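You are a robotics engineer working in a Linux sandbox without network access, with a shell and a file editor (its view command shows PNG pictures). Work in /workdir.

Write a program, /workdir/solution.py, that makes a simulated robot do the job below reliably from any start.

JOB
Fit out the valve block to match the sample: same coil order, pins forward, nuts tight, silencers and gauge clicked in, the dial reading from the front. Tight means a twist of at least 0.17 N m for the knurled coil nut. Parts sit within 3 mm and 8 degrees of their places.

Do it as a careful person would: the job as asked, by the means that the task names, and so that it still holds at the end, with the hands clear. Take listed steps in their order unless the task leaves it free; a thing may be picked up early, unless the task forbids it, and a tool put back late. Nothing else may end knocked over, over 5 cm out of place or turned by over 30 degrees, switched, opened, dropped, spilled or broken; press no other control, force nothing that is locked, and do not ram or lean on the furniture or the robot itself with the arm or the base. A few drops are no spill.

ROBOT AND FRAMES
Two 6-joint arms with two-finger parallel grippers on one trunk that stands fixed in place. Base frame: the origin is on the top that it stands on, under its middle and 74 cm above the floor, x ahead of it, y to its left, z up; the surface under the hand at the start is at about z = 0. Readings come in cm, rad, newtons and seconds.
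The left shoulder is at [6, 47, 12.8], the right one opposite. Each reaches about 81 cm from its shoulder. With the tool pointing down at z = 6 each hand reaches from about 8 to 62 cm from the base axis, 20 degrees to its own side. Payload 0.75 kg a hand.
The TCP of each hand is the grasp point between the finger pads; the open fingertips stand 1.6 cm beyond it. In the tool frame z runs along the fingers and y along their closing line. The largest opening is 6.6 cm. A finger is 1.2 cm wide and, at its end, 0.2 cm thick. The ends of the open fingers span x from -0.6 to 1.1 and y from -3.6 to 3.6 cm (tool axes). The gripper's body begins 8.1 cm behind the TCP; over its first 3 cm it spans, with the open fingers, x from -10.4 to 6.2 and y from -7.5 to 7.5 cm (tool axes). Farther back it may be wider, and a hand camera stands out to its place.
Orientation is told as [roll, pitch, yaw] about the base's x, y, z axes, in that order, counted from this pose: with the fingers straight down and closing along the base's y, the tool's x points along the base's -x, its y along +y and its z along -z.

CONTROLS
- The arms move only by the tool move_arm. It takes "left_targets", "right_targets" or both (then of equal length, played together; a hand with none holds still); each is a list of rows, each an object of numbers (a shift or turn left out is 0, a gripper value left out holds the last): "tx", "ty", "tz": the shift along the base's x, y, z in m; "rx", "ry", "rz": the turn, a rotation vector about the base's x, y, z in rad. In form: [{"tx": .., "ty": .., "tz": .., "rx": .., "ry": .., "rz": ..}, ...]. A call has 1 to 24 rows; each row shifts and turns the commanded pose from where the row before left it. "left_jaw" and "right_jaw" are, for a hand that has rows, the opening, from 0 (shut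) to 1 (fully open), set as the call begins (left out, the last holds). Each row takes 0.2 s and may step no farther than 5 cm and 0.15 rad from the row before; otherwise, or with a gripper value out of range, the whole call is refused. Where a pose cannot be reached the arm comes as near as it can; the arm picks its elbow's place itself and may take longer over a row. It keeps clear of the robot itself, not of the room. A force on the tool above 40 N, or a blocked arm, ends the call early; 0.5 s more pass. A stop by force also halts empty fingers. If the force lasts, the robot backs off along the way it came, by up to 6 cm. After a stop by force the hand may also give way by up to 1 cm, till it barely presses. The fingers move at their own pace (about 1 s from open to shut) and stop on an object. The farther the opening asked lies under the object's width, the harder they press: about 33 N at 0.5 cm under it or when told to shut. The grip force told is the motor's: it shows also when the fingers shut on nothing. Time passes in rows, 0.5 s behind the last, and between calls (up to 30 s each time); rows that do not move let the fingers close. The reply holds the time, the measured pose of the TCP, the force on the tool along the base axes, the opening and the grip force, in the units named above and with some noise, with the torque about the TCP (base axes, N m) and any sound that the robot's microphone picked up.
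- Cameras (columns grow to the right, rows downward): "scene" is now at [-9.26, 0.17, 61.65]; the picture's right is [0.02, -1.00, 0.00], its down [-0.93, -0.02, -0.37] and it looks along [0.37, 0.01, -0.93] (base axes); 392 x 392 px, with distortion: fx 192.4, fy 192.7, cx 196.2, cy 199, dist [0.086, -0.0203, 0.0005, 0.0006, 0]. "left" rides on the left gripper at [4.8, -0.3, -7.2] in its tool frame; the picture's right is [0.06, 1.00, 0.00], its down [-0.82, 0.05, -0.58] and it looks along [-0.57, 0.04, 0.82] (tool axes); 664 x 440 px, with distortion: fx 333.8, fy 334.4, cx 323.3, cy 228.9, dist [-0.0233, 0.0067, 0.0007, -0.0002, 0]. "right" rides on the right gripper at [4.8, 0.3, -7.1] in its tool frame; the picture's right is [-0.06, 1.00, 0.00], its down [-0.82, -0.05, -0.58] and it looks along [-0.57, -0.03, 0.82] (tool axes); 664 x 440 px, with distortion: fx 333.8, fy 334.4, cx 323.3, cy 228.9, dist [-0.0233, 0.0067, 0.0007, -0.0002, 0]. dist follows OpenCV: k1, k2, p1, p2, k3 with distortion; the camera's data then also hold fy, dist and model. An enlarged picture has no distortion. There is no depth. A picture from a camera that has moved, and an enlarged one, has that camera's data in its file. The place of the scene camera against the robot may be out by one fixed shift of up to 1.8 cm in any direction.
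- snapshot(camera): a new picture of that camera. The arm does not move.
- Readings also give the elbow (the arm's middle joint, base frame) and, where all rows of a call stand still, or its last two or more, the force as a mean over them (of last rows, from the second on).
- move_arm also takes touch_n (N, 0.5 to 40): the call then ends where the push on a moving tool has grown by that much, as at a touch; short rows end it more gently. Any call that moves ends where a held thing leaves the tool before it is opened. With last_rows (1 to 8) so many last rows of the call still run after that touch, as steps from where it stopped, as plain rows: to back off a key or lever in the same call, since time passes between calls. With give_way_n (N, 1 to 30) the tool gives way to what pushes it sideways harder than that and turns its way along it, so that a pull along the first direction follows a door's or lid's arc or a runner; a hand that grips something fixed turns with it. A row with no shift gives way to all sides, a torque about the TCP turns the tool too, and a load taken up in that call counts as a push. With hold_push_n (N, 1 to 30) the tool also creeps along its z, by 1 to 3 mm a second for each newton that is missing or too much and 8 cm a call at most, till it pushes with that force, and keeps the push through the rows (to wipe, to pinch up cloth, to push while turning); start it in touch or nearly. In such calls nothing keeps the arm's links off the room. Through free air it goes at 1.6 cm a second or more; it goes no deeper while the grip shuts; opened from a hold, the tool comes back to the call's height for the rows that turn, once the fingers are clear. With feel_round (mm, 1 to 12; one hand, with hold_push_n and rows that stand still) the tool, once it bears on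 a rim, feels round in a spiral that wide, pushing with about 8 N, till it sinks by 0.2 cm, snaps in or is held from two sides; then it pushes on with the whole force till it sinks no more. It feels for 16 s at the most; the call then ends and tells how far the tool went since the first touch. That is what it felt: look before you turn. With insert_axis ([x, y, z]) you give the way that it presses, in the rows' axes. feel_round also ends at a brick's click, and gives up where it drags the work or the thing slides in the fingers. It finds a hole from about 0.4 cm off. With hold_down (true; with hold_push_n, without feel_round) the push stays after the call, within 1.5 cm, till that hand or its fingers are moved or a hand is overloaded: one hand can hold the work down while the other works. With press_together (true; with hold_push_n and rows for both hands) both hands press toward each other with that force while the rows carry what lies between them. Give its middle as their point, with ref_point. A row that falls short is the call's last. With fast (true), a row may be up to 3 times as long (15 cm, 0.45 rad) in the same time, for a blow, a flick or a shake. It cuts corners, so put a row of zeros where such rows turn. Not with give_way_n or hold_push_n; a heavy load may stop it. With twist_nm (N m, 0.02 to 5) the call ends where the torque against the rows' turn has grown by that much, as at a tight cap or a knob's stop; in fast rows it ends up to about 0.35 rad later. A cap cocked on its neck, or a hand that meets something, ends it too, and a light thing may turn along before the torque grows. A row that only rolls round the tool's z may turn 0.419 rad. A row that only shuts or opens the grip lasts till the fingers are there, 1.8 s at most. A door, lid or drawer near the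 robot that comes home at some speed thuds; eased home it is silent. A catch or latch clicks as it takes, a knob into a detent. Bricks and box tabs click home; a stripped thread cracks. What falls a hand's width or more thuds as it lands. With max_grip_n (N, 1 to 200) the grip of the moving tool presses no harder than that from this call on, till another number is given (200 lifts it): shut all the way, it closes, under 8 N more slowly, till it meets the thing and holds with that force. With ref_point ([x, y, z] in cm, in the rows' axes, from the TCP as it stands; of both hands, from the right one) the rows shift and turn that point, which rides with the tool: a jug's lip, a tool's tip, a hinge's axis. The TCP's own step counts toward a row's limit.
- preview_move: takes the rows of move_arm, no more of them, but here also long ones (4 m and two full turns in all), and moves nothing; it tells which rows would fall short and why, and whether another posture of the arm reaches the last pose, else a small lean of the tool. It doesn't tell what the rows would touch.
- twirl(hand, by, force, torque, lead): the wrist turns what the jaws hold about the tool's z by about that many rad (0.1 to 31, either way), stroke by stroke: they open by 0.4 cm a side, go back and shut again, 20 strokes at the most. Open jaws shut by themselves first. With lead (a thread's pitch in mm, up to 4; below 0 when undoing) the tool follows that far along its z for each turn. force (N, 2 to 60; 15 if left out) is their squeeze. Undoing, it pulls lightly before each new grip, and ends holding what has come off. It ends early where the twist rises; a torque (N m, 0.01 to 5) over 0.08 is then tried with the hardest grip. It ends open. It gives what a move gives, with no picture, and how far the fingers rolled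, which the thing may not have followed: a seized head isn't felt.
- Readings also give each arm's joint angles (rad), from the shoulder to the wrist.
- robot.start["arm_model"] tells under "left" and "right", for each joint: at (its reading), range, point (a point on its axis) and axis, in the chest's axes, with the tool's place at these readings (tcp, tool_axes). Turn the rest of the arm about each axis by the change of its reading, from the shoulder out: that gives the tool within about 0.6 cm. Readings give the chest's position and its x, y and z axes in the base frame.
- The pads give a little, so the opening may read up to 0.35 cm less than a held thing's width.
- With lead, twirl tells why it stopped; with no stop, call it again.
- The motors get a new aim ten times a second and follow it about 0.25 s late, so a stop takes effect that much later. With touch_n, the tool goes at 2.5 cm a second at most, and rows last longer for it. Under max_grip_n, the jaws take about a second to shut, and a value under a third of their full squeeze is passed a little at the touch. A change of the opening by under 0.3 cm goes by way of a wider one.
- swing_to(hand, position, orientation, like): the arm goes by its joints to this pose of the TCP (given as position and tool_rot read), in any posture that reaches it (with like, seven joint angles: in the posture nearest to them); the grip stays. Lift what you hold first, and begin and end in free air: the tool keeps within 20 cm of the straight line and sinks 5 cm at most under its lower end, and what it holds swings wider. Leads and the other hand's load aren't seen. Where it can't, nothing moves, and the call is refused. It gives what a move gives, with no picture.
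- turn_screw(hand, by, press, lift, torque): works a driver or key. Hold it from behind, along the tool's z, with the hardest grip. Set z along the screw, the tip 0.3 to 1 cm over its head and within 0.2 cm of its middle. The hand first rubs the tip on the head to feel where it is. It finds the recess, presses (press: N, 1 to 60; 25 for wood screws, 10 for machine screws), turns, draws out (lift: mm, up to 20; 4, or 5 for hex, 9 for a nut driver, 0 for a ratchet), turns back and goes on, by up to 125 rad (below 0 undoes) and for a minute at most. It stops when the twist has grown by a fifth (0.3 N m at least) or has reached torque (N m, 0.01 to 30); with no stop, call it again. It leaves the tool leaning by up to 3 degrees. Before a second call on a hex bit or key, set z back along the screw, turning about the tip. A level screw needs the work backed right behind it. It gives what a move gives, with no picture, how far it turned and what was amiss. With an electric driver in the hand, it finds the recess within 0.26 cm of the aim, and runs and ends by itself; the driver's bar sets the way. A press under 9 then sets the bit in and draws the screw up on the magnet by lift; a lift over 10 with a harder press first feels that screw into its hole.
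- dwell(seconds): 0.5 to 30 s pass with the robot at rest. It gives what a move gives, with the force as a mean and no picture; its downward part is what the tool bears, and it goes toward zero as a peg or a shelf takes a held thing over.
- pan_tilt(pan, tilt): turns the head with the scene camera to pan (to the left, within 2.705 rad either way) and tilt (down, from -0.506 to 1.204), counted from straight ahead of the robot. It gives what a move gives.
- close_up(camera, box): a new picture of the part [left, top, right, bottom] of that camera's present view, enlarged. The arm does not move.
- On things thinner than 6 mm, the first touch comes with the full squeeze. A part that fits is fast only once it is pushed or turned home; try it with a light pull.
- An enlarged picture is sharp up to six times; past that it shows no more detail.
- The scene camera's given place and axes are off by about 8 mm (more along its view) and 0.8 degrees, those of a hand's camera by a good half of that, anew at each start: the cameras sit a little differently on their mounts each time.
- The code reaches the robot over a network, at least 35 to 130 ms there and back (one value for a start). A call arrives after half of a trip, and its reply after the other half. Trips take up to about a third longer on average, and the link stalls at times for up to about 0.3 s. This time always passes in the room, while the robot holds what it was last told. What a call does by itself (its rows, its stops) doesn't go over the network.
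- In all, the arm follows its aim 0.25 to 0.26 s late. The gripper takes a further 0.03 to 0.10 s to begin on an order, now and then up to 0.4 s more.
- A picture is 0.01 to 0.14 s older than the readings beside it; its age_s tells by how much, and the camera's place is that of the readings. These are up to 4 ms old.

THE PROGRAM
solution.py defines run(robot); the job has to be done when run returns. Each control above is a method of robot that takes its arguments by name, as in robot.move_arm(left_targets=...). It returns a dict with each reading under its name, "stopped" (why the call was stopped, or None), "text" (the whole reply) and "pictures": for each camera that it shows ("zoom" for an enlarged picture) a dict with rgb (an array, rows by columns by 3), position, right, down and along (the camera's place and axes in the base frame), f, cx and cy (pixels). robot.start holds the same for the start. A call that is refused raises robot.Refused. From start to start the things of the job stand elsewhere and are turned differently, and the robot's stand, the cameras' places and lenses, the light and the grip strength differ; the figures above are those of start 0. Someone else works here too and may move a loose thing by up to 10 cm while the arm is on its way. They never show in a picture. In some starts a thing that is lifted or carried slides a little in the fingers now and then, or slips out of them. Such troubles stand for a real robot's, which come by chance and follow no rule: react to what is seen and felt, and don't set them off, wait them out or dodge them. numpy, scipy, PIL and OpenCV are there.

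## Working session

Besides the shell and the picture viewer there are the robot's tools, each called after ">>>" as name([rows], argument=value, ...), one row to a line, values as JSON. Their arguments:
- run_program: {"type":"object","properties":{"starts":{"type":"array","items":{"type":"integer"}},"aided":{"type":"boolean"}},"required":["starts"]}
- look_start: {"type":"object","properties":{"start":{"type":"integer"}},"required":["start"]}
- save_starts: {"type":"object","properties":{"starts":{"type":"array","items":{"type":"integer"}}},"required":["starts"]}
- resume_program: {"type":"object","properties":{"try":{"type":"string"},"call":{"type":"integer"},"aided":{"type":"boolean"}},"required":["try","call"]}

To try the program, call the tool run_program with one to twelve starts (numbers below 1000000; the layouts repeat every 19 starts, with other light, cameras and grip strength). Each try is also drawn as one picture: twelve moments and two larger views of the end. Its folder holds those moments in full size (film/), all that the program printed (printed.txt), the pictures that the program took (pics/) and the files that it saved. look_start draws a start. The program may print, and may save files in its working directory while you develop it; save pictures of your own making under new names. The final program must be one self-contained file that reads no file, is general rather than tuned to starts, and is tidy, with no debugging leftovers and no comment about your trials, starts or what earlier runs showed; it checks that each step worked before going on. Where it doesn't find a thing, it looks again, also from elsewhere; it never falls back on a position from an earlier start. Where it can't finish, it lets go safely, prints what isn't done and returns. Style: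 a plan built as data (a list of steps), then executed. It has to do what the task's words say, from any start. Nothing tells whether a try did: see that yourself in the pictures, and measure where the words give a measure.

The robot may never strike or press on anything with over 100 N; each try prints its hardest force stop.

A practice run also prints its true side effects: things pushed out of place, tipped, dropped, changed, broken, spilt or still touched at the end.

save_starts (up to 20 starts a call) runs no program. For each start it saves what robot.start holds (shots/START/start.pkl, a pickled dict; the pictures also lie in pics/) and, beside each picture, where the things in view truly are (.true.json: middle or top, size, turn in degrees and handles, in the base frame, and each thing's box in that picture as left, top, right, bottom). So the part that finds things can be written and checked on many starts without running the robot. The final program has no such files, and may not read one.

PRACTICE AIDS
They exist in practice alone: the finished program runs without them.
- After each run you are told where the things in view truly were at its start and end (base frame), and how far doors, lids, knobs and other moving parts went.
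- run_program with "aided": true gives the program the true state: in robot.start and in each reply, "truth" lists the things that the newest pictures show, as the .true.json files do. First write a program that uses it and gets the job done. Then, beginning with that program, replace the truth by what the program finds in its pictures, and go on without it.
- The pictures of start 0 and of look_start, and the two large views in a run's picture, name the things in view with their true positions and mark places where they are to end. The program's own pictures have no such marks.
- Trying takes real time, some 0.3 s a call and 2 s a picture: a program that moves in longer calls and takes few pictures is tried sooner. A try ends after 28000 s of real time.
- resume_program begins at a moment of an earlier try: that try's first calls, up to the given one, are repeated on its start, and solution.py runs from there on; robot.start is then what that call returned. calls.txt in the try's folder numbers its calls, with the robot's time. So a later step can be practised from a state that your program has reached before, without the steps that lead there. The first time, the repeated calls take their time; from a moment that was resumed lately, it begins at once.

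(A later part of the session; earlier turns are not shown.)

View /workdir/v/a.png

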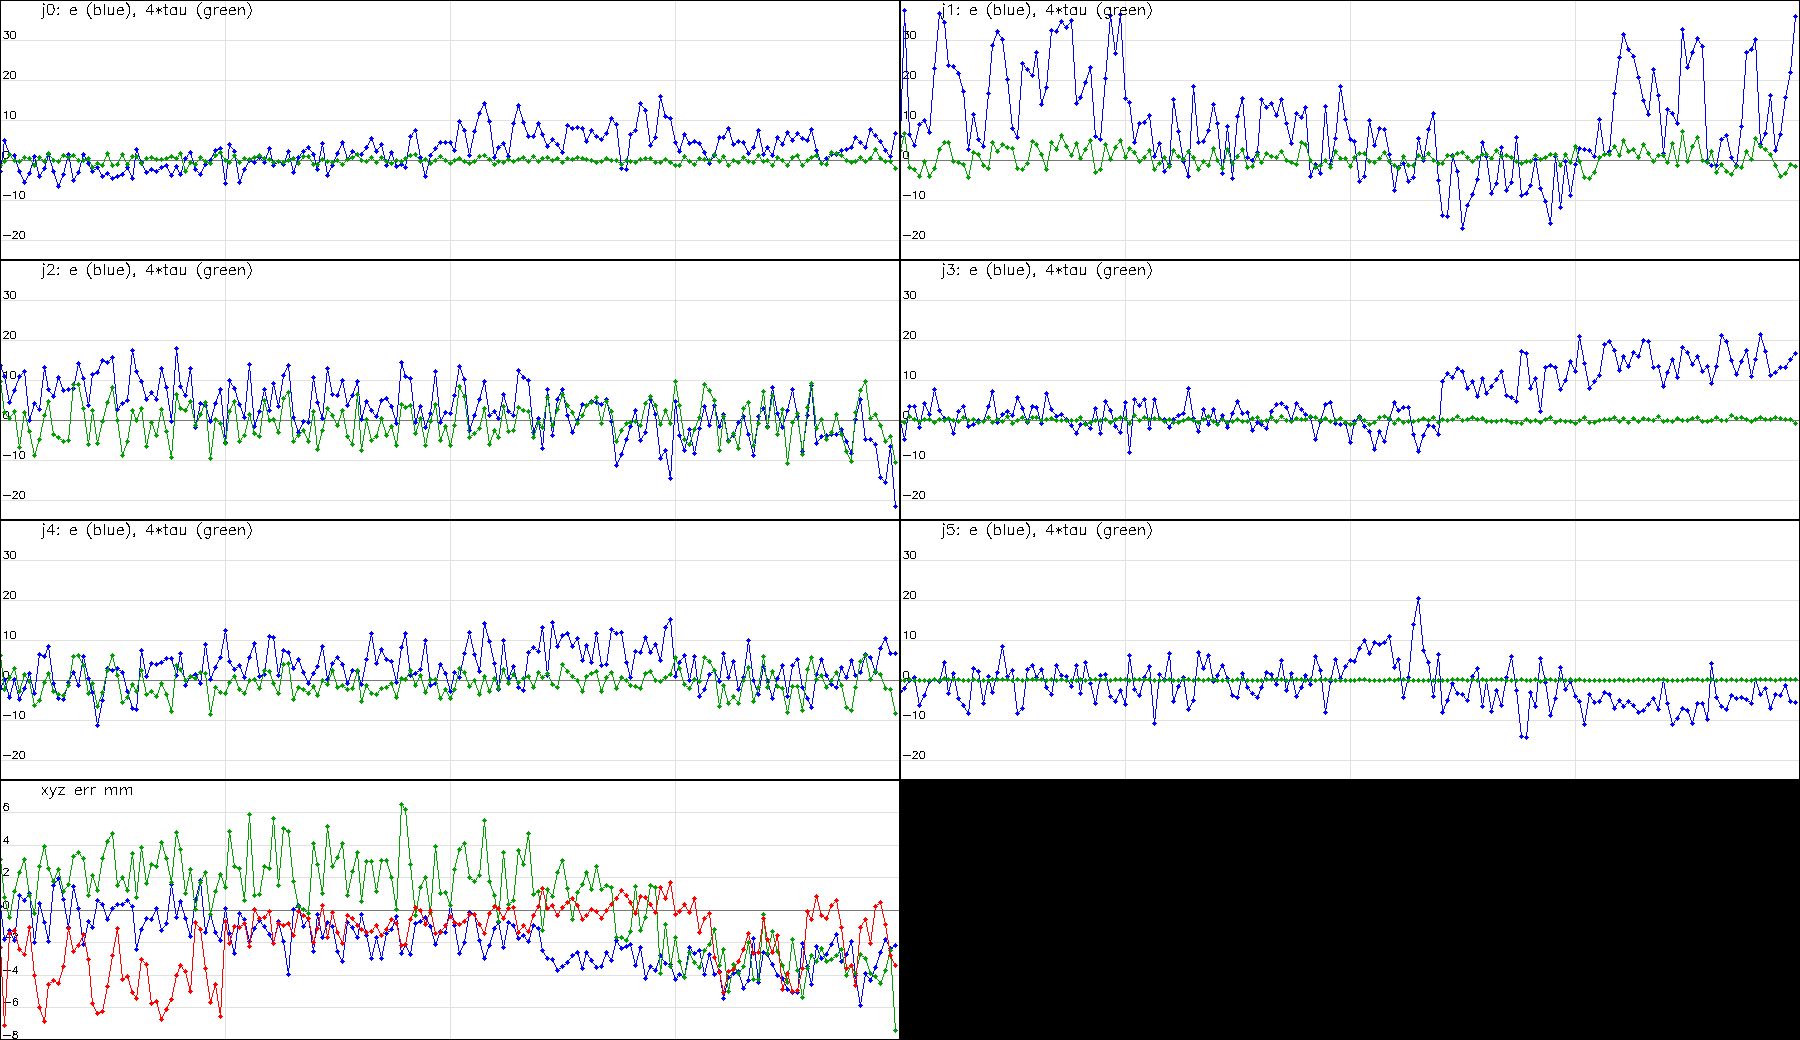

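```bash
cd /workdir; cat > solution.py <<'EOF'
import numpy as np, pickle
def run(robot):
    out={}
    for h,s in (('left',1),('right',-1)):
        p=np.array(robot.start[h+'_position']); d=(np.array([30,46*s,30])-p)/100
        n=int(np.ceil(np.linalg.norm(d)/0.04))
        r=robot.move_arm(**{h+'_targets':[dict(tx=d[0]/n,ty=d[1]/n,tz=d[2]/n)]*n})
    r=robot.pan_tilt(pan=0,tilt=1.2)
    r=robot.snapshot(camera='scene'); p=r['pictures']['scene']; out['full']=p; out['truth']=r.get('truth')
    R=np.array([p['right'],p['down'],p['along']])
    out['tiles']=[]
    for x0,x1 in ((-17,17),(17,56)):
        for y0,y1 in ((-46,-15),(-15,15),(15,46)):
            c=(np.array([[x,y,2.5] for x in (x0,x1) for y in (y0,y1)])-p['position'])@R.T
            uv=c[:,:2]/c[:,2:]; r2=(uv**2).sum(1,keepdims=True); uv=uv*(1+p['dist'][0]*r2+p['dist'][1]*r2*r2)*p['f']+[p['cx'],p['cy']]
            box=np.clip(np.r_[uv.min(0)-2,uv.max(0)+2],0,392).round().astype(int).tolist()
            z=robot.close_up(camera='scene',box=box)['pictures']['zoom']; out['tiles'].append(z)
    pickle.dump(out,open('tiles.pkl','wb'))
EOF
```

```text
(no output)
```

>>> run_program(starts=[0,1,2,3,4,5,6,7,8,9], aided=true)

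```text
start 0: the program ran to its end; ended at 6 s after 10 calls; force stops 0; side effects: none; picture: runs/007_start0/film.png
truly, at the start (base frame, cm): green valve coil middle [16.2, 23.6, 2.3], turned -46.0 degrees; orange valve coil middle [19.1, 19.5, 2.3], turned -60.0 degrees; blue valve coil middle [13.1, 27.9, 2.3], turned -50.0 degrees; knurled coil nut middle [8.2, 24.4, 1.5], turned -54.0 degrees; knurled coil nut middle [11.2, 20.2, 1.5], turned -54.0 degrees; knurled coil nut middle [12.4, 15.7, 1.5], turned 4.0 degrees; silencer middle [26.7, -20.9, 3.2], turned -106.0 degrees; silencer middle [25.5, -25.2, 3.2], turned -106.0 degrees; pressure gauge middle [23.9, -31.0, 2.7], turned -106.0 degrees; kit board middle [24.6, -26.5, 1.1], turned -106.0 degrees; kit board middle [13.7, 21.9, 0.4], turned -54.0 degrees; green parts bin middle [55.5, -33.0, 3.8], turned -88.0 degrees
truly, at the end (base frame, cm): green valve coil middle [16.2, 23.6, 2.3], turned -46.0 degrees; orange valve coil middle [19.1, 19.5, 2.3], turned -60.0 degrees; blue valve coil middle [13.1, 27.9, 2.3], turned -50.0 degrees; knurled coil nut middle [8.2, 24.4, 1.5], turned -54.0 degrees; knurled coil nut middle [11.2, 20.2, 1.5], turned -54.0 degrees; knurled coil nut middle [12.4, 15.7, 1.5], turned 4.0 degrees; silencer middle [26.7, -20.9, 3.2], turned -106.0 degrees; silencer middle [25.5, -25.2, 3.2], turned -106.0 degrees; pressure gauge middle [23.9, -31.0, 2.7], turned -106.0 degrees; kit board middle [24.6, -26.5, 1.1], turned -106.0 degrees; green parts bin middle [55.5, -33.0, 3.8], turned -88.0 degrees; kit board middle [13.7, 21.9, 0.4], turned -54.0 degrees

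start 1: the program ran to its end; ended at 6 s after 10 calls; force stops 0; side effects: none; picture: runs/007_start1/film.png
truly, at the start (base frame, cm): green valve coil middle [24.7, 27.8, 2.3], turned -61.0 degrees; orange valve coil middle [27.2, 24.0, 2.3], turned -77.0 degrees; blue valve coil middle [23.9, 33.8, 2.3], turned -67.0 degrees; knurled coil nut middle [18.2, 31.9, 1.5], turned -71.0 degrees; knurled coil nut middle [19.8, 27.0, 1.5], turned -71.0 degrees; knurled coil nut middle [21.5, 22.0, 1.5], turned -71.0 degrees; silencer middle [19.9, -15.2, 3.2], turned -119.0 degrees; silencer middle [17.7, -19.1, 3.2], turned -119.0 degrees; pressure gauge middle [13.5, -29.7, 2.0], turned -157.0 degrees; kit board middle [16.5, -20.2, 1.1], turned -119.0 degrees; kit board middle [22.7, 27.9, 0.4], turned -71.0 degrees; green parts bin middle [55.5, -28.0, 3.8], turned -88.0 degrees
truly, at the end (base frame, cm): green valve coil middle [24.7, 27.8, 2.3], turned -61.0 degrees; orange valve coil middle [27.2, 24.0, 2.3], turned -77.0 degrees; blue valve coil middle [23.9, 33.8, 2.3], turned -67.0 degrees; knurled coil nut middle [18.2, 31.9, 1.5], turned -71.0 degrees; knurled coil nut middle [19.8, 27.0, 1.5], turned -71.0 degrees; knurled coil nut middle [21.5, 22.0, 1.5], turned -71.0 degrees; silencer middle [19.9, -15.2, 3.2], turned -119.0 degrees; silencer middle [17.7, -19.1, 3.2], turned -119.0 degrees; pressure gauge middle [13.5, -29.7, 2.0], turned -157.0 degrees; kit board middle [22.7, 27.9, 0.4], turned -71.0 degrees; kit board middle [16.5, -20.2, 1.1], turned -119.0 degrees; green parts bin middle [55.5, -28.0, 3.8], turned -88.0 degrees

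start 2: the program ran to its end; ended at 4 s after 10 calls; force stops 0; side effects: none; picture: runs/007_start2/film.png
truly, at the start (base frame, cm): green valve coil middle [24.2, 25.3, 2.3], turned -70.0 degrees; orange valve coil middle [25.2, 20.4, 2.3], turned -84.0 degrees; blue valve coil middle [23.1, 30.5, 2.3], turned -74.0 degrees; knurled coil nut middle [17.2, 29.3, 1.5], turned -78.0 degrees; knurled coil nut middle [18.3, 24.2, 1.5], turned -78.0 degrees; knurled coil nut middle [19.4, 19.1, 1.5], turned -78.0 degrees; silencer middle [17.8, -5.3, 3.2], turned -61.0 degrees; silencer middle [20.0, -9.3, 3.2], turned -61.0 degrees; pressure gauge middle [20.4, -32.5, 2.0], turned -180.0 degrees; kit board middle [21.2, 24.8, 0.4], turned -78.0 degrees; kit board middle [20.3, -10.8, 1.1], turned -61.0 degrees
truly, at the end (base frame, cm): green valve coil middle [24.2, 25.3, 2.3], turned -70.0 degrees; orange valve coil middle [25.2, 20.4, 2.3], turned -84.0 degrees; blue valve coil middle [23.1, 30.5, 2.3], turned -74.0 degrees; knurled coil nut middle [17.2, 29.3, 1.5], turned -78.0 degrees; knurled coil nut middle [18.3, 24.2, 1.5], turned -78.0 degrees; knurled coil nut middle [19.4, 19.1, 1.5], turned -78.0 degrees; silencer middle [17.8, -5.3, 3.2], turned -61.0 degrees; silencer middle [20.0, -9.3, 3.2], turned -61.0 degrees; pressure gauge middle [20.4, -32.5, 2.0], turned -180.0 degrees; kit board middle [21.2, 24.8, 0.4], turned -78.0 degrees

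start 3: the program ran to its end; ended at 4 s after 10 calls; force stops 0; side effects: none; picture: runs/007_start3/film.png
truly, at the start (base frame, cm): green valve coil middle [8.1, 26.7, 2.3], turned -111.0 degrees; orange valve coil middle [5.7, 22.3, 2.3], turned -125.0 degrees; blue valve coil middle [10.7, 31.3, 2.3], turned -115.0 degrees; knurled coil nut middle [5.5, 34.3, 1.5], turned -119.0 degrees; knurled coil nut middle [3.2, 28.1, 1.5], turned 149.0 degrees; knurled coil nut middle [0.4, 25.2, 1.5], turned -119.0 degrees; silencer middle [4.4, -13.5, 3.2], turned -89.0 degrees; silencer middle [4.5, -18.0, 3.2], turned -89.0 degrees; pressure gauge middle [4.5, -24.0, 2.7], turned -89.0 degrees; kit board middle [5.6, 28.3, 0.4], turned -119.0 degrees; green parts bin middle [45.5, -23.0, 3.8], turned -88.0 degrees
truly, at the end (base frame, cm): green valve coil middle [8.1, 26.7, 2.3], turned -111.0 degrees; orange valve coil middle [5.7, 22.3, 2.3], turned -125.0 degrees; blue valve coil middle [10.7, 31.3, 2.3], turned -115.0 degrees; knurled coil nut middle [5.5, 34.3, 1.5], turned -119.0 degrees; knurled coil nut middle [3.2, 28.1, 1.5], turned 149.0 degrees; knurled coil nut middle [0.4, 25.2, 1.5], turned -119.0 degrees; silencer middle [4.4, -13.5, 3.2], turned -89.0 degrees; silencer middle [4.5, -18.0, 3.2], turned -89.0 degrees; pressure gauge middle [4.5, -24.0, 2.7], turned -89.0 degrees; green parts bin middle [45.5, -23.0, 3.8], turned -88.0 degrees; kit board middle [5.6, 28.3, 0.4], turned -119.0 degrees

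start 4: the program ran to its end; ended at 6 s after 10 calls; force stops 0; side effects: none; picture: runs/007_start4/film.png
truly, at the start (base frame, cm): green valve coil middle [20.1, 18.7, 2.3], turned -108.0 degrees; orange valve coil middle [19.6, 11.5, 2.3], turned 33.0 degrees; blue valve coil middle [22.4, 23.4, 2.3], turned -112.0 degrees; knurled coil nut middle [17.0, 26.1, 1.5], turned -116.0 degrees; knurled coil nut middle [14.8, 21.4, 1.5], turned -116.0 degrees; knurled coil nut middle [12.5, 16.7, 1.5], turned -116.0 degrees; silencer middle [32.3, -14.4, 3.2], turned -77.0 degrees; silencer middle [33.4, -18.7, 3.2], turned -77.0 degrees; pressure gauge middle [34.7, -24.6, 2.7], turned -77.0 degrees; kit board middle [33.2, -20.3, 1.1], turned -77.0 degrees; kit board middle [17.5, 20.1, 0.4], turned -116.0 degrees; green parts bin middle [60.5, -28.0, 3.8], turned -88.0 degrees
truly, at the end (base frame, cm): green valve coil middle [20.1, 18.7, 2.3], turned -108.0 degrees; orange valve coil middle [19.6, 11.5, 2.3], turned 33.0 degrees; blue valve coil middle [22.4, 23.4, 2.3], turned -112.0 degrees; knurled coil nut middle [17.0, 26.1, 1.5], turned -116.0 degrees; knurled coil nut middle [14.8, 21.4, 1.5], turned -116.0 degrees; knurled coil nut middle [12.5, 16.7, 1.5], turned -116.0 degrees; silencer middle [32.3, -14.4, 3.2], turned -77.0 degrees; silencer middle [33.4, -18.7, 3.2], turned -77.0 degrees; pressure gauge middle [34.7, -24.6, 2.7], turned -77.0 degrees; kit board middle [33.2, -20.3, 1.1], turned -77.0 degrees; kit board middle [17.5, 20.1, 0.4], turned -116.0 degrees

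start 5: the program ran to its end; ended at 7 s after 10 calls; force stops 0; side effects: none; picture: runs/007_start5/film.png
truly, at the start (base frame, cm): green valve coil middle [22.5, 28.5, 2.3], turned -67.0 degrees; orange valve coil middle [23.8, 23.6, 2.3], turned -81.0 degrees; blue valve coil middle [20.5, 34.7, 2.3], turned -36.0 degrees; knurled coil nut middle [15.3, 32.1, 1.5], turned -75.0 degrees; knurled coil nut middle [16.7, 27.1, 1.5], turned -75.0 degrees; knurled coil nut middle [18.0, 22.0, 1.5], turned -75.0 degrees; silencer middle [40.4, -12.6, 3.2], turned -86.0 degrees; silencer middle [40.7, -17.1, 3.2], turned -86.0 degrees; pressure gauge middle [22.3, -33.5, 2.0], turned 33.0 degrees; kit board middle [19.6, 27.8, 0.4], turned -75.0 degrees; kit board middle [40.3, -18.6, 1.1], turned -86.0 degrees
truly, at the end (base frame, cm): green valve coil middle [22.5, 28.5, 2.3], turned -67.0 degrees; orange valve coil middle [23.8, 23.6, 2.3], turned -81.0 degrees; blue valve coil middle [20.5, 34.7, 2.3], turned -36.0 degrees; knurled coil nut middle [15.3, 32.1, 1.5], turned -75.0 degrees; knurled coil nut middle [16.7, 27.1, 1.5], turned -75.0 degrees; knurled coil nut middle [18.0, 22.0, 1.5], turned -75.0 degrees; silencer middle [40.4, -12.6, 3.2], turned -86.0 degrees; silencer middle [40.7, -17.1, 3.2], turned -86.0 degrees; pressure gauge middle [22.3, -33.5, 2.0], turned 33.0 degrees; kit board middle [19.6, 27.8, 0.4], turned -75.0 degrees; kit board middle [40.3, -18.6, 1.1], turned -86.0 degrees

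start 6: the program ran to its end; ended at 5 s after 10 calls; force stops 0; side effects: none; picture: runs/007_start6/film.png
truly, at the start (base frame, cm): green valve coil middle [18.0, 26.8, 2.3], turned -83.0 degrees; orange valve coil middle [20.1, 19.8, 2.3], turned -20.0 degrees; blue valve coil middle [18.1, 32.1, 2.3], turned -87.0 degrees; knurled coil nut middle [12.9, 33.0, 1.5], turned 33.0 degrees; knurled coil nut middle [12.0, 27.0, 1.5], turned -91.0 degrees; knurled coil nut middle [12.0, 21.8, 1.5], turned -91.0 degrees; silencer middle [12.0, -16.6, 3.2], turned -87.0 degrees; silencer middle [12.2, -21.1, 3.2], turned -87.0 degrees; pressure gauge middle [12.5, -27.1, 2.7], turned -87.0 degrees; kit board middle [15.0, 26.9, 0.4], turned -91.0 degrees; green parts bin middle [50.5, -28.0, 3.8], turned -88.0 degrees; kit board middle [11.8, -22.6, 1.1], turned -87.0 degrees
truly, at the end (base frame, cm): green valve coil middle [18.0, 26.8, 2.3], turned -83.0 degrees; orange valve coil middle [20.1, 19.8, 2.3], turned -20.0 degrees; blue valve coil middle [18.1, 32.1, 2.3], turned -87.0 degrees; knurled coil nut middle [12.9, 33.0, 1.5], turned 33.0 degrees; knurled coil nut middle [12.0, 27.0, 1.5], turned -91.0 degrees; knurled coil nut middle [12.0, 21.8, 1.5], turned -91.0 degrees; silencer middle [12.0, -16.6, 3.2], turned -87.0 degrees; silencer middle [12.2, -21.1, 3.2], turned -87.0 degrees; pressure gauge middle [12.5, -27.1, 2.7], turned -87.0 degrees; kit board middle [15.0, 26.9, 0.4], turned -91.0 degrees; green parts bin middle [50.5, -28.0, 3.8], turned -88.0 degrees; kit board middle [11.8, -22.6, 1.1], turned -87.0 degrees

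start 7: the program ran to its end; ended at 4 s after 10 calls; force stops 0; side effects: none; picture: runs/007_start7/film.png
truly, at the start (base frame, cm): green valve coil middle [6.8, 27.1, 2.3], turned -50.0 degrees; orange valve coil middle [9.5, 22.8, 2.3], turned -64.0 degrees; blue valve coil middle [4.0, 31.6, 2.3], turned -54.0 degrees; knurled coil nut middle [-2.6, 29.8, 1.5], turned -84.0 degrees; knurled coil nut middle [1.7, 24.1, 1.5], turned -58.0 degrees; knurled coil nut middle [5.2, 18.1, 1.5], turned -103.0 degrees; silencer middle [12.7, -8.6, 2.7], turned 94.0 degrees; silencer middle [27.7, -18.7, 3.2], turned -98.0 degrees; pressure gauge middle [26.9, -24.7, 2.7], turned -98.0 degrees; green parts bin middle [45.5, -28.0, 3.8], turned -88.0 degrees; kit board middle [27.0, -20.2, 1.1], turned -98.0 degrees; kit board middle [4.2, 25.6, 0.4], turned -58.0 degrees
truly, at the end (base frame, cm): green valve coil middle [6.8, 27.1, 2.3], turned -50.0 degrees; orange valve coil middle [9.5, 22.8, 2.3], turned -64.0 degrees; blue valve coil middle [4.0, 31.6, 2.3], turned -54.0 degrees; knurled coil nut middle [-2.6, 29.8, 1.5], turned -84.0 degrees; knurled coil nut middle [1.7, 24.1, 1.5], turned -58.0 degrees; knurled coil nut middle [5.2, 18.1, 1.5], turned -103.0 degrees; silencer middle [12.7, -8.6, 2.7], turned 94.0 degrees; silencer middle [27.7, -18.7, 3.2], turned -98.0 degrees; pressure gauge middle [26.9, -24.7, 2.7], turned -98.0 degrees; green parts bin middle [45.5, -28.0, 3.8], turned -88.0 degrees; kit board middle [27.0, -20.2, 1.1], turned -98.0 degrees; kit board middle [4.2, 25.6, 0.4], turned -58.0 degrees

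start 8: the program ran to its end; ended at 3 s after 10 calls; force stops 0; side effects: none; picture: runs/007_start8/film.png
truly, at the start (base frame, cm): green valve coil middle [10.3, 23.1, 2.3], turned -64.0 degrees; orange valve coil middle [11.8, 18.3, 2.3], turned -78.0 degrees; blue valve coil middle [7.2, 28.4, 2.3], turned -146.0 degrees; knurled coil nut middle [2.6, 25.0, 1.5], turned -179.0 degrees; knurled coil nut middle [4.5, 21.3, 1.5], turned -72.0 degrees; knurled coil nut middle [6.1, 16.4, 1.5], turned -72.0 degrees; silencer middle [12.1, -12.5, 3.2], turned -86.0 degrees; silencer middle [12.5, -17.0, 3.2], turned -86.0 degrees; pressure gauge middle [22.5, -27.9, 2.0], turned 152.0 degrees; green parts bin middle [50.5, -28.0, 3.8], turned -88.0 degrees
truly, at the end (base frame, cm): green valve coil middle [10.3, 23.1, 2.3], turned -64.0 degrees; orange valve coil middle [11.8, 18.3, 2.3], turned -78.0 degrees; blue valve coil middle [7.2, 28.4, 2.3], turned -146.0 degrees; knurled coil nut middle [2.6, 25.0, 1.5], turned -179.0 degrees; knurled coil nut middle [4.5, 21.3, 1.5], turned -72.0 degrees; knurled coil nut middle [6.1, 16.4, 1.5], turned -72.0 degrees; silencer middle [12.1, -12.5, 3.2], turned -86.0 degrees; silencer middle [12.5, -17.0, 3.2], turned -86.0 degrees; pressure gauge middle [22.5, -27.9, 2.0], turned 152.0 degrees; green parts bin middle [50.5, -28.0, 3.8], turned -88.0 degrees; kit board middle [12.1, -18.5, 1.1], turned -86.0 degrees; kit board middle [7.4, 22.2, 0.4], turned -72.0 degrees

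start 9: the program ran to its end; ended at 3 s after 10 calls; force stops 0; side effects: none; picture: runs/007_start9/film.png
truly, at the start (base frame, cm): green valve coil middle [25.4, 32.8, 2.3], turned -99.0 degrees; orange valve coil middle [25.6, 25.7, 2.3], turned -10.0 degrees; blue valve coil middle [28.2, 39.1, 2.3], turned 5.0 degrees; knurled coil nut middle [21.3, 39.7, 1.5], turned -107.0 degrees; knurled coil nut middle [19.7, 34.7, 1.5], turned -107.0 degrees; knurled coil nut middle [18.2, 29.7, 1.5], turned -107.0 degrees; silencer middle [9.0, -11.5, 3.2], turned -105.0 degrees; silencer middle [7.8, -15.9, 3.2], turned -105.0 degrees; pressure gauge middle [6.2, -21.7, 2.7], turned -105.0 degrees; kit board middle [22.6, 33.8, 0.4], turned -107.0 degrees; green parts bin middle [50.5, -23.0, 3.8], turned -88.0 degrees
truly, at the end (base frame, cm): green valve coil middle [25.4, 32.8, 2.3], turned -99.0 degrees; orange valve coil middle [25.6, 25.7, 2.3], turned -10.0 degrees; blue valve coil middle [28.2, 39.1, 2.3], turned 5.0 degrees; knurled coil nut middle [21.3, 39.7, 1.5], turned -107.0 degrees; knurled coil nut middle [19.7, 34.7, 1.5], turned -107.0 degrees; knurled coil nut middle [18.2, 29.7, 1.5], turned -107.0 degrees; silencer middle [9.0, -11.5, 3.2], turned -105.0 degrees; silencer middle [7.8, -15.9, 3.2], turned -105.0 degrees; pressure gauge middle [6.2, -21.7, 2.7], turned -105.0 degrees; kit board middle [22.6, 33.8, 0.4], turned -107.0 degrees; green parts bin middle [50.5, -23.0, 3.8], turned -88.0 degrees
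```

```bash
cd /workdir; ls; ls dev runs v | head -100; cat dev/kin.py; cat dev/feat.py
```

```text
dev
pics
runs
shots
solution.py
start0
v
dev:
__pycache__
ba0.py
ba1.py
ba2.py
ba3.py
ba4.py
feat.py
frames.pkl
kin.py
mont.py
plot.py

runs:
002_start1
003_start0
004_start0
005_start0
006_start0
007_start0
007_start1
007_start2
007_start3
007_start4
007_start5
007_start6
007_start7
007_start8
007_start9

v:
a.png
b.png
c.png
m0.png
m1.png
m2.png
m3.png
import numpy as np
from scipy.spatial.transform import Rotation as Rot
J=[0,1,3,4,5,6]
def rv(w): return Rot.from_rotvec(w).as_matrix()
def pose(R,p):
    T=np.eye(4);T[:3,:3]=R;T[:3,3]=p;return T
def ortho(M):
    u,s,vt=np.linalg.svd(M); return u@vt
class Kin:
    def __init__(s,m,chest=(0,0,12.8)):
        s.at=np.array(m['at'])[J]; s.pt=np.array(m['point'])[J]+chest; s.ax=np.array(m['axis'])[J]; s.ax/=np.linalg.norm(s.ax,axis=1)[:,None]
        s.T0=pose(ortho(np.array(m['tool_axes']).T),np.array(m['tcp'])+chest)
    def fk(s,q,jac=False):
        T=np.eye(4);A=[];P=[]
        for a,p,d in zip(s.ax,s.pt,q-s.at):
            A.append(T[:3,:3]@a);P.append(T[:3,:3]@p+T[:3,3])
            R=rv(a*d);T=T@pose(R,p-R@p)
        T=T@s.T0
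        if jac:
            A=np.array(A);P=np.array(P)
            return T,np.vstack([np.cross(A,T[:3,3]-P).T,A.T]),A,P
        return T
    def ik(s,T,q):
        q=np.array(q,float)
        for i in range(20):
            F,Jm,_,_=s.fk(q,True)
            e=np.r_[T[:3,3]-F[:3,3],Rot.from_matrix(T[:3,:3]@F[:3,:3].T).as_rotvec()]
            d=np.linalg.solve(Jm,e); q+=d*min(1,0.5/np.abs(d).max()) if np.abs(d).max()>0 else 0
            if np.abs(d).max()<1e-7: break
        return q
R0=np.diag([-1.,1,-1])
def readT(r,h): return pose(Rot.from_euler('xyz',r[h+'_tool_rot']).as_matrix()@R0,r[h+'_position'])
import numpy as np, cv2, pickle
def Kof(p): return np.array([[p['f'],0,p['cx']],[0,p.get('fy',p['f']),p['cy']],[0,0,1.]])
def Dof(p): return np.array(p.get('dist',np.zeros(5)),float)
def Rof(p):
    M=np.array([p['right'],p['down'],p['along']]).T
    u,s,vt=np.linalg.svd(M); return u@vt
def blobs(score,thr,amin):
    n,lab,st,c=cv2.connectedComponentsWithStats((score>thr).astype(np.uint8))
    return [(lab==i,st[i],c[i]) for i in range(1,n) if st[i,4]>=amin]
def rings(p):
    im=p['rgb'].astype(float); s=im[...,2]-im[...,0]
    out=[]
    for m,st,c in blobs(s,45,40):
        if st[0]<2 or st[1]<2 or st[0]+st[2]>im.shape[1]-2 or st[1]+st[3]>im.shape[0]-2: continue
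        cs,hi=cv2.findContours(m.astype(np.uint8),cv2.RETR_CCOMP,cv2.CHAIN_APPROX_NONE)
        if len(cs)!=2 or st[2]>90: continue
        e=cv2.fitEllipse(max(cs,key=len))
        out.append((np.array(e[0]),e[1]))
    return out
def reds(p):
    im=p['rgb'].astype(float); s=im[...,0]-im[...,1]
    return [(c,st[4]) for m,st,c in blobs(s,55,8) if st[4]<400]
if __name__=='__main__':
    L=pickle.load(open('runs/004_start0/log.pkl','rb'))['log']
    print(len(L))
    import sys; sys.path.insert(0,'dev'); from mont import mont
    ims=[]
    for e in L:
        im=e['pic']['rgb'][...,::-1].copy()
        for c,a in rings(e['pic']): cv2.circle(im,tuple(np.int32(c)),4,(0,255,0),-1)
        for c,a in reds(e['pic']): cv2.circle(im,tuple(np.int32(c)),8,(0,255,255),1)
        ims.append(im)
    idx=[0,14,16,18,20,22,24,26,28,30,32,34,36,38,40,41,42,43,44,45,46,60,62,87,88,89,90,91]
    mont([ims[i] for i in idx],5,'v/a.png',0.55,idx)
```

```bash
cd /workdir; cat dev/ba2.py; cat dev/ba4.py; cat solution.py; cat dev/mont.py
```

```text
import sys; sys.path.insert(0,'dev')
from feat import *; from kin import *
from scipy.optimize import least_squares
from scipy.sparse import lil_matrix
np.set_printoptions(precision=4,suppress=True,linewidth=200)
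D=pickle.load(open('runs/004_start0/log.pkl','rb'));L=D['log']
def model(m):
    a,xb,zb,v,xs,zs,d,rr=m
    r=np.array([[0,(1-i)*a,0] for i in range(3)])
    b=np.array([[xb,(1-i)*v,zb] for i in range(3)])
    s=np.array([[xs,(1-i)*v+k*d,zs] for i in range(3) for k in (1,-1)])
    return r,b,s
m0=np.array([6.404,4.256,1.72,5.361,4.769,3.059,0.923,0.75])
def proj(p,T,X):
    Xc=X@T[:3,:3].T+T[:3,3]
    return cv2.projectPoints(Xc,np.zeros(3),np.zeros(3),Kof(p),Dof(p))[0][:,0]
def darkpt(g,uv,r):
    c=np.array(uv,float)
    for it in range(4):
        x,y=np.meshgrid(np.arange(-r,r+.1,.5),np.arange(-r,r+.1,.5))
        w=cv2.remap(g,(x+c[0]).astype('f4'),(y+c[1]).astype('f4'),cv2.INTER_LINEAR)
        m=np.hypot(x,y)<=r
        hi=np.percentile(w[m],60); lo=w[m].min()
        k=np.clip((hi+lo)/2+0.15*(hi-lo)-w,0,None)*m
        if k.sum()==0: return None
        c+=[(k*x).sum()/k.sum(),(k*y).sum()/k.sum()]
    return c if hi-lo>30 and hi>100 else None
def edges(img,p,T,X,Xn,rng):
    uv=proj(p,T,X); n=proj(p,T,X+0.01*Xn)-uv; 
    t=proj(p,T,X+0.01*np.cross([0,0,1],Xn))-uv; t/=np.linalg.norm(t,axis=1)[:,None]
    nn=np.c_[t[:,1],-t[:,0]]; nn*=np.sign((nn*n).sum(1))[:,None]
    s=np.arange(-rng-1,rng+1.01,.25)
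    P=uv[:,None]+nn[:,None]*s[None,:,None]
    pr=cv2.remap(img,P[...,0].astype('f4'),P[...,1].astype('f4'),cv2.INTER_CUBIC)
    g=pr[:,8:]-pr[:,:-8]; k=g.argmax(1); ok=(g.max(1)>25)&(k>0)&(k<g.shape[1]-1)
    k=np.clip(k,1,g.shape[1]-2); i=np.arange(len(k)); a,b,c=g[i,k-1],g[i,k],g[i,k+1]
    off=s[4:-4][k]+.25*.5*(a-c)/np.minimum(a-2*b+c,-1e-6)
    return uv+nn*off[:,None],nn,ok
B0=pose(np.eye(3),[21.72,-2.752,1.405])
ang=np.linspace(0,2*np.pi,24,endpoint=False); U=np.c_[np.cos(ang),np.sin(ang),0*ang]
def ringpts(m): return (model(m)[0][:,None]+m[7]*U[None]).reshape(-1,3)
def upd(T,d): return pose(rv(d[:3]),d[3:])@T
frames=[]
corr={}
for ie,e in enumerate(L):
    p=e['pic']; C=pose(Rof(p),p['position']); T=np.linalg.inv(C)@B0
    r,b,s=model(m0); R=[c for c,a in rings(p)]; RB=[c for c,a in reds(p)]
    if len(R)<2: continue
    pr=proj(p,T,r); best=None
    for i in range(3):
        for c in R:
            sh=c-pr[i]; cost=sum(min(20,min(np.linalg.norm(x+sh-c2) for c2 in R)) for x in pr)+0.1*np.linalg.norm(sh)
            if best is None or cost<best[0]: best=(cost,sh)
    pairs=[]
    for X,cs,th in ((r,R,25),(b,RB,20)):
        for x,u in zip(X,proj(p,T,X)+best[1]):
            if not cs: continue
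            d=[np.linalg.norm(u-c) for c in cs]
            if min(d)<th: pairs.append((x,cs[int(np.argmin(d))]))
    X=np.array([a for a,_ in pairs]);uv=np.array([a for _,a in pairs])
    d=least_squares(lambda d:np.r_[(proj(p,upd(T,d),X)-uv).ravel(),d[:3]/0.03,d[3:]/0.5],np.zeros(6)).x; T=upd(T,d)
    im=p['rgb'].astype('f4'); g=im.mean(2); rb=im[...,0]-im[...,2]
    for it in range(3):
        sp=[darkpt(g,u,5 if it==0 else 3.5) for u in proj(p,T,s)]; si=[i for i in range(6) if sp[i] is not None]; sp=np.array([sp[i] for i in si]).reshape(-1,2)
        eu,en,ok=edges(rb,p,T,ringpts(m0),np.tile(U,(3,1)),3)
        f=lambda d:np.r_[(proj(p,upd(T,d),s)[si]-sp).ravel(),0.4*((proj(p,upd(T,d),ringpts(m0))-eu)*en).sum(1)[ok],d[:3]/0.1,d[3:]/2]
        o=least_squares(f,np.zeros(6),loss='soft_l1',f_scale=0.5); T=upd(T,o.x)
    rs=np.linalg.norm(proj(p,T,s)[si]-sp,axis=1); keep=rs<1.2
    si=[a for a,k in zip(si,keep) if k]; sp=sp[keep]
    if len(si)>=4 and ok.sum()>35: frames.append(dict(i=ie,T=T,si=si,sp=sp,eu=eu,en=en,ok=ok))
    else: print('skip',ie,len(si),ok.sum())
print(len(frames))
def fres(m,f,T):
    p=L[f['i']]['pic']
    return np.r_[(proj(p,T,model(m)[2])[f['si']]-f['sp']).ravel(),0.4*((proj(p,T,ringpts(m))-f['eu'])*f['en']).sum(1)[f['ok']]]
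def mk(x):
    m=m0.copy(); m[3:8]=x[:5]; return m
def res(x): return np.concatenate([fres(mk(x),f,upd(f['T'],x[5+6*k:11+6*k])) for k,f in enumerate(frames)])
ns=[len(fres(m0,f,f['T'])) for f in frames]; S=lil_matrix((sum(ns),5+6*len(frames)),dtype=int); o=0
for k,n in enumerate(ns): S[o:o+n,:5]=1;S[o:o+n,5+6*k:11+6*k]=1;o+=n
s=least_squares(res,np.r_[m0[3:8],np.zeros(6*len(frames))],jac_sparsity=S,loss='soft_l1',f_scale=0.3,x_scale='jac',tr_options=dict(atol=1e-10,btol=1e-10),max_nfev=30)
print(mk(s.x),np.median(np.abs(s.fun)))
for k,f in enumerate(frames): f['T']=upd(f['T'],s.x[5+6*k:11+6*k])
pickle.dump((mk(s.x),frames),open('dev/frames.pkl','wb'))
import sys; sys.path.insert(0,'dev')
from feat import *; from kin import *
from scipy.optimize import least_squares
np.set_printoptions(precision=3,suppress=True,linewidth=200)
D=pickle.load(open('runs/004_start0/log.pkl','rb'));L=D['log']
m,frames=pickle.load(open('dev/frames.pkl','rb'))
K={h:Kin(D['model'][h]) for h in ('left','right')}
def upd(d): return pose(rv(d[:3]),d[3:])
M0={}
for h in K:
    # given camera = shift + tool*mount
    E=[e for e in L if e['hand']==h]
    def r(x):
        o=[]
        for e in E:
            T=readT(e['read'],h); C=pose(Rof(e['pic']),e['pic']['position'])
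            P=upd(np.r_[0,0,0,x[6:9]])@T@upd(x[:6])
            o+=list(P[:3,3]-C[:3,3])+list(10*Rot.from_matrix(P[:3,:3]@C[:3,:3].T).as_rotvec())
        return np.r_[o,x[8]]
    s=least_squares(r,np.r_[-.49,-.46,1.46,4.8,0,-7.2,0,0,0]); print(h,s.x,np.std(s.fun.reshape(-1)[:-1].reshape(-1,6),axis=0)); M0[h]=(upd(s.x[:6]),s.x[6:9])
for f in frames:
    e=L[f['i']];h=e['hand']; C=pose(Rof(e['pic']),e['pic']['position']-M0[h][1])
    f['h']=h; f['q']=K[h].ik(C@np.linalg.inv(M0[h][0]),np.array(e['read'][h+'_joint angles'])[J])
    T,Jm,A,P=K[h].fk(f['q'],True)
    # gravity torque from point masses: elbow, wrist, hand
    ms=[(P[2],0.8,1),((P[2]+P[4])/2,0.6,2),(P[4],0.3,3),(T[:3,3]-12*T[:3,2],0.8,5)]
    f['g']=np.array([sum(np.dot(A[j],np.cross((x-P[j])/100,[0,0,-9.81*w])) for x,w,k in ms if k>=j) for j in range(6)])
print(frames[0]['g'])
def res(x,show=False,wc=1):
    sc=x[0]; B=pose(rv([0,0,x[4]]),x[1:4]); o=[]
    for f in frames:
        k=5 if f['h']=='left' else 23; y=x[k:k+18]
        T=K[f['h']].fk(f['q']+y[:6]+y[12:18]*f['g'])
        C=T@upd(y[6:12])@M0[f['h']][0]
        Tm=f['T'].copy(); Tm[:3,3]*=sc
        Bm=C@Tm; c=np.array([3,0,1.5,1])*[sc,sc,sc,1]
        d=np.r_[(Bm@c-B@c)[:3]/0.015,Rot.from_matrix(Bm[:3,:3]@B[:3,:3].T).as_rotvec()/0.002]
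        if show: print(f['h'],f['i'],d[:3]*0.15,np.degrees(d[3:]*.002))
        o+=list(d)
    for k in (5,23): o+=list(x[k:k+6]/0.04)+list(x[k+6:k+9]/0.008)+list(x[k+9:k+12]/0.4)+list(x[k+12:k+18]/(0.02*wc))
    return np.array(o)
for wc in (1e-4,1):
    s=least_squares(res,np.r_[1,22,-2.5,2,0,np.zeros(36)],kwargs=dict(wc=wc))
    print(s.x[:5],'\n',s.x[5:23].reshape(3,6),'\n',s.x[23:].reshape(3,6),np.sqrt(np.mean(s.fun**2)),m*s.x[0])
    print(np.sqrt(np.diag(np.linalg.inv(s.jac.T@s.jac))))
    print(np.std(s.fun[:-36].reshape(-1,6),axis=0))
res(s.x,True)
import numpy as np, pickle
def run(robot):
    out={}
    for h,s in (('left',1),('right',-1)):
        p=np.array(robot.start[h+'_position']); d=(np.array([30,46*s,30])-p)/100
        n=int(np.ceil(np.linalg.norm(d)/0.04))
        r=robot.move_arm(**{h+'_targets':[dict(tx=d[0]/n,ty=d[1]/n,tz=d[2]/n)]*n})
    r=robot.pan_tilt(pan=0,tilt=1.2)
    r=robot.snapshot(camera='scene'); p=r['pictures']['scene']; out['full']=p; out['truth']=r.get('truth')
    R=np.array([p['right'],p['down'],p['along']])
    out['tiles']=[]
    for x0,x1 in ((-17,17),(17,56)):
        for y0,y1 in ((-46,-15),(-15,15),(15,46)):
            c=(np.array([[x,y,2.5] for x in (x0,x1) for y in (y0,y1)])-p['position'])@R.T
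            uv=c[:,:2]/c[:,2:]; r2=(uv**2).sum(1,keepdims=True); uv=uv*(1+p['dist'][0]*r2+p['dist'][1]*r2*r2)*p['f']+[p['cx'],p['cy']]
            box=np.clip(np.r_[uv.min(0)-2,uv.max(0)+2],0,392).round().astype(int).tolist()
            z=robot.close_up(camera='scene',box=box)['pictures']['zoom']; out['tiles'].append(z)
    pickle.dump(out,open('tiles.pkl','wb'))
import sys,cv2,numpy as np
def mont(ims,cols,out,scale=1,labels=None):
    ims=[cv2.resize(i,None,fx=scale,fy=scale,interpolation=cv2.INTER_CUBIC if scale>1 else cv2.INTER_AREA) if scale!=1 else i for i in ims]
    H=max(i.shape[0] for i in ims);W=max(i.shape[1] for i in ims)
    rows=(len(ims)+cols-1)//cols
    o=np.zeros((rows*H,cols*W,3),np.uint8)
    for k,i in enumerate(ims):
        if i.ndim==2: i=np.dstack([i]*3)
        o[k//cols*H:k//cols*H+i.shape[0],k%cols*W:k%cols*W+i.shape[1]]=i
        if labels: cv2.putText(o,str(labels[k]),(k%cols*W+4,k//cols*H+18),0,0.55,(0,255,255),2)
    cv2.imwrite(out,o)
if __name__=='__main__':
    out,cols,scale=sys.argv[1],int(sys.argv[2]),float(sys.argv[3])
    fs=sys.argv[4:]
    mont([cv2.imread(f) for f in fs],cols,out,scale,[f.split('/')[-1][:-4] for f in fs])
```

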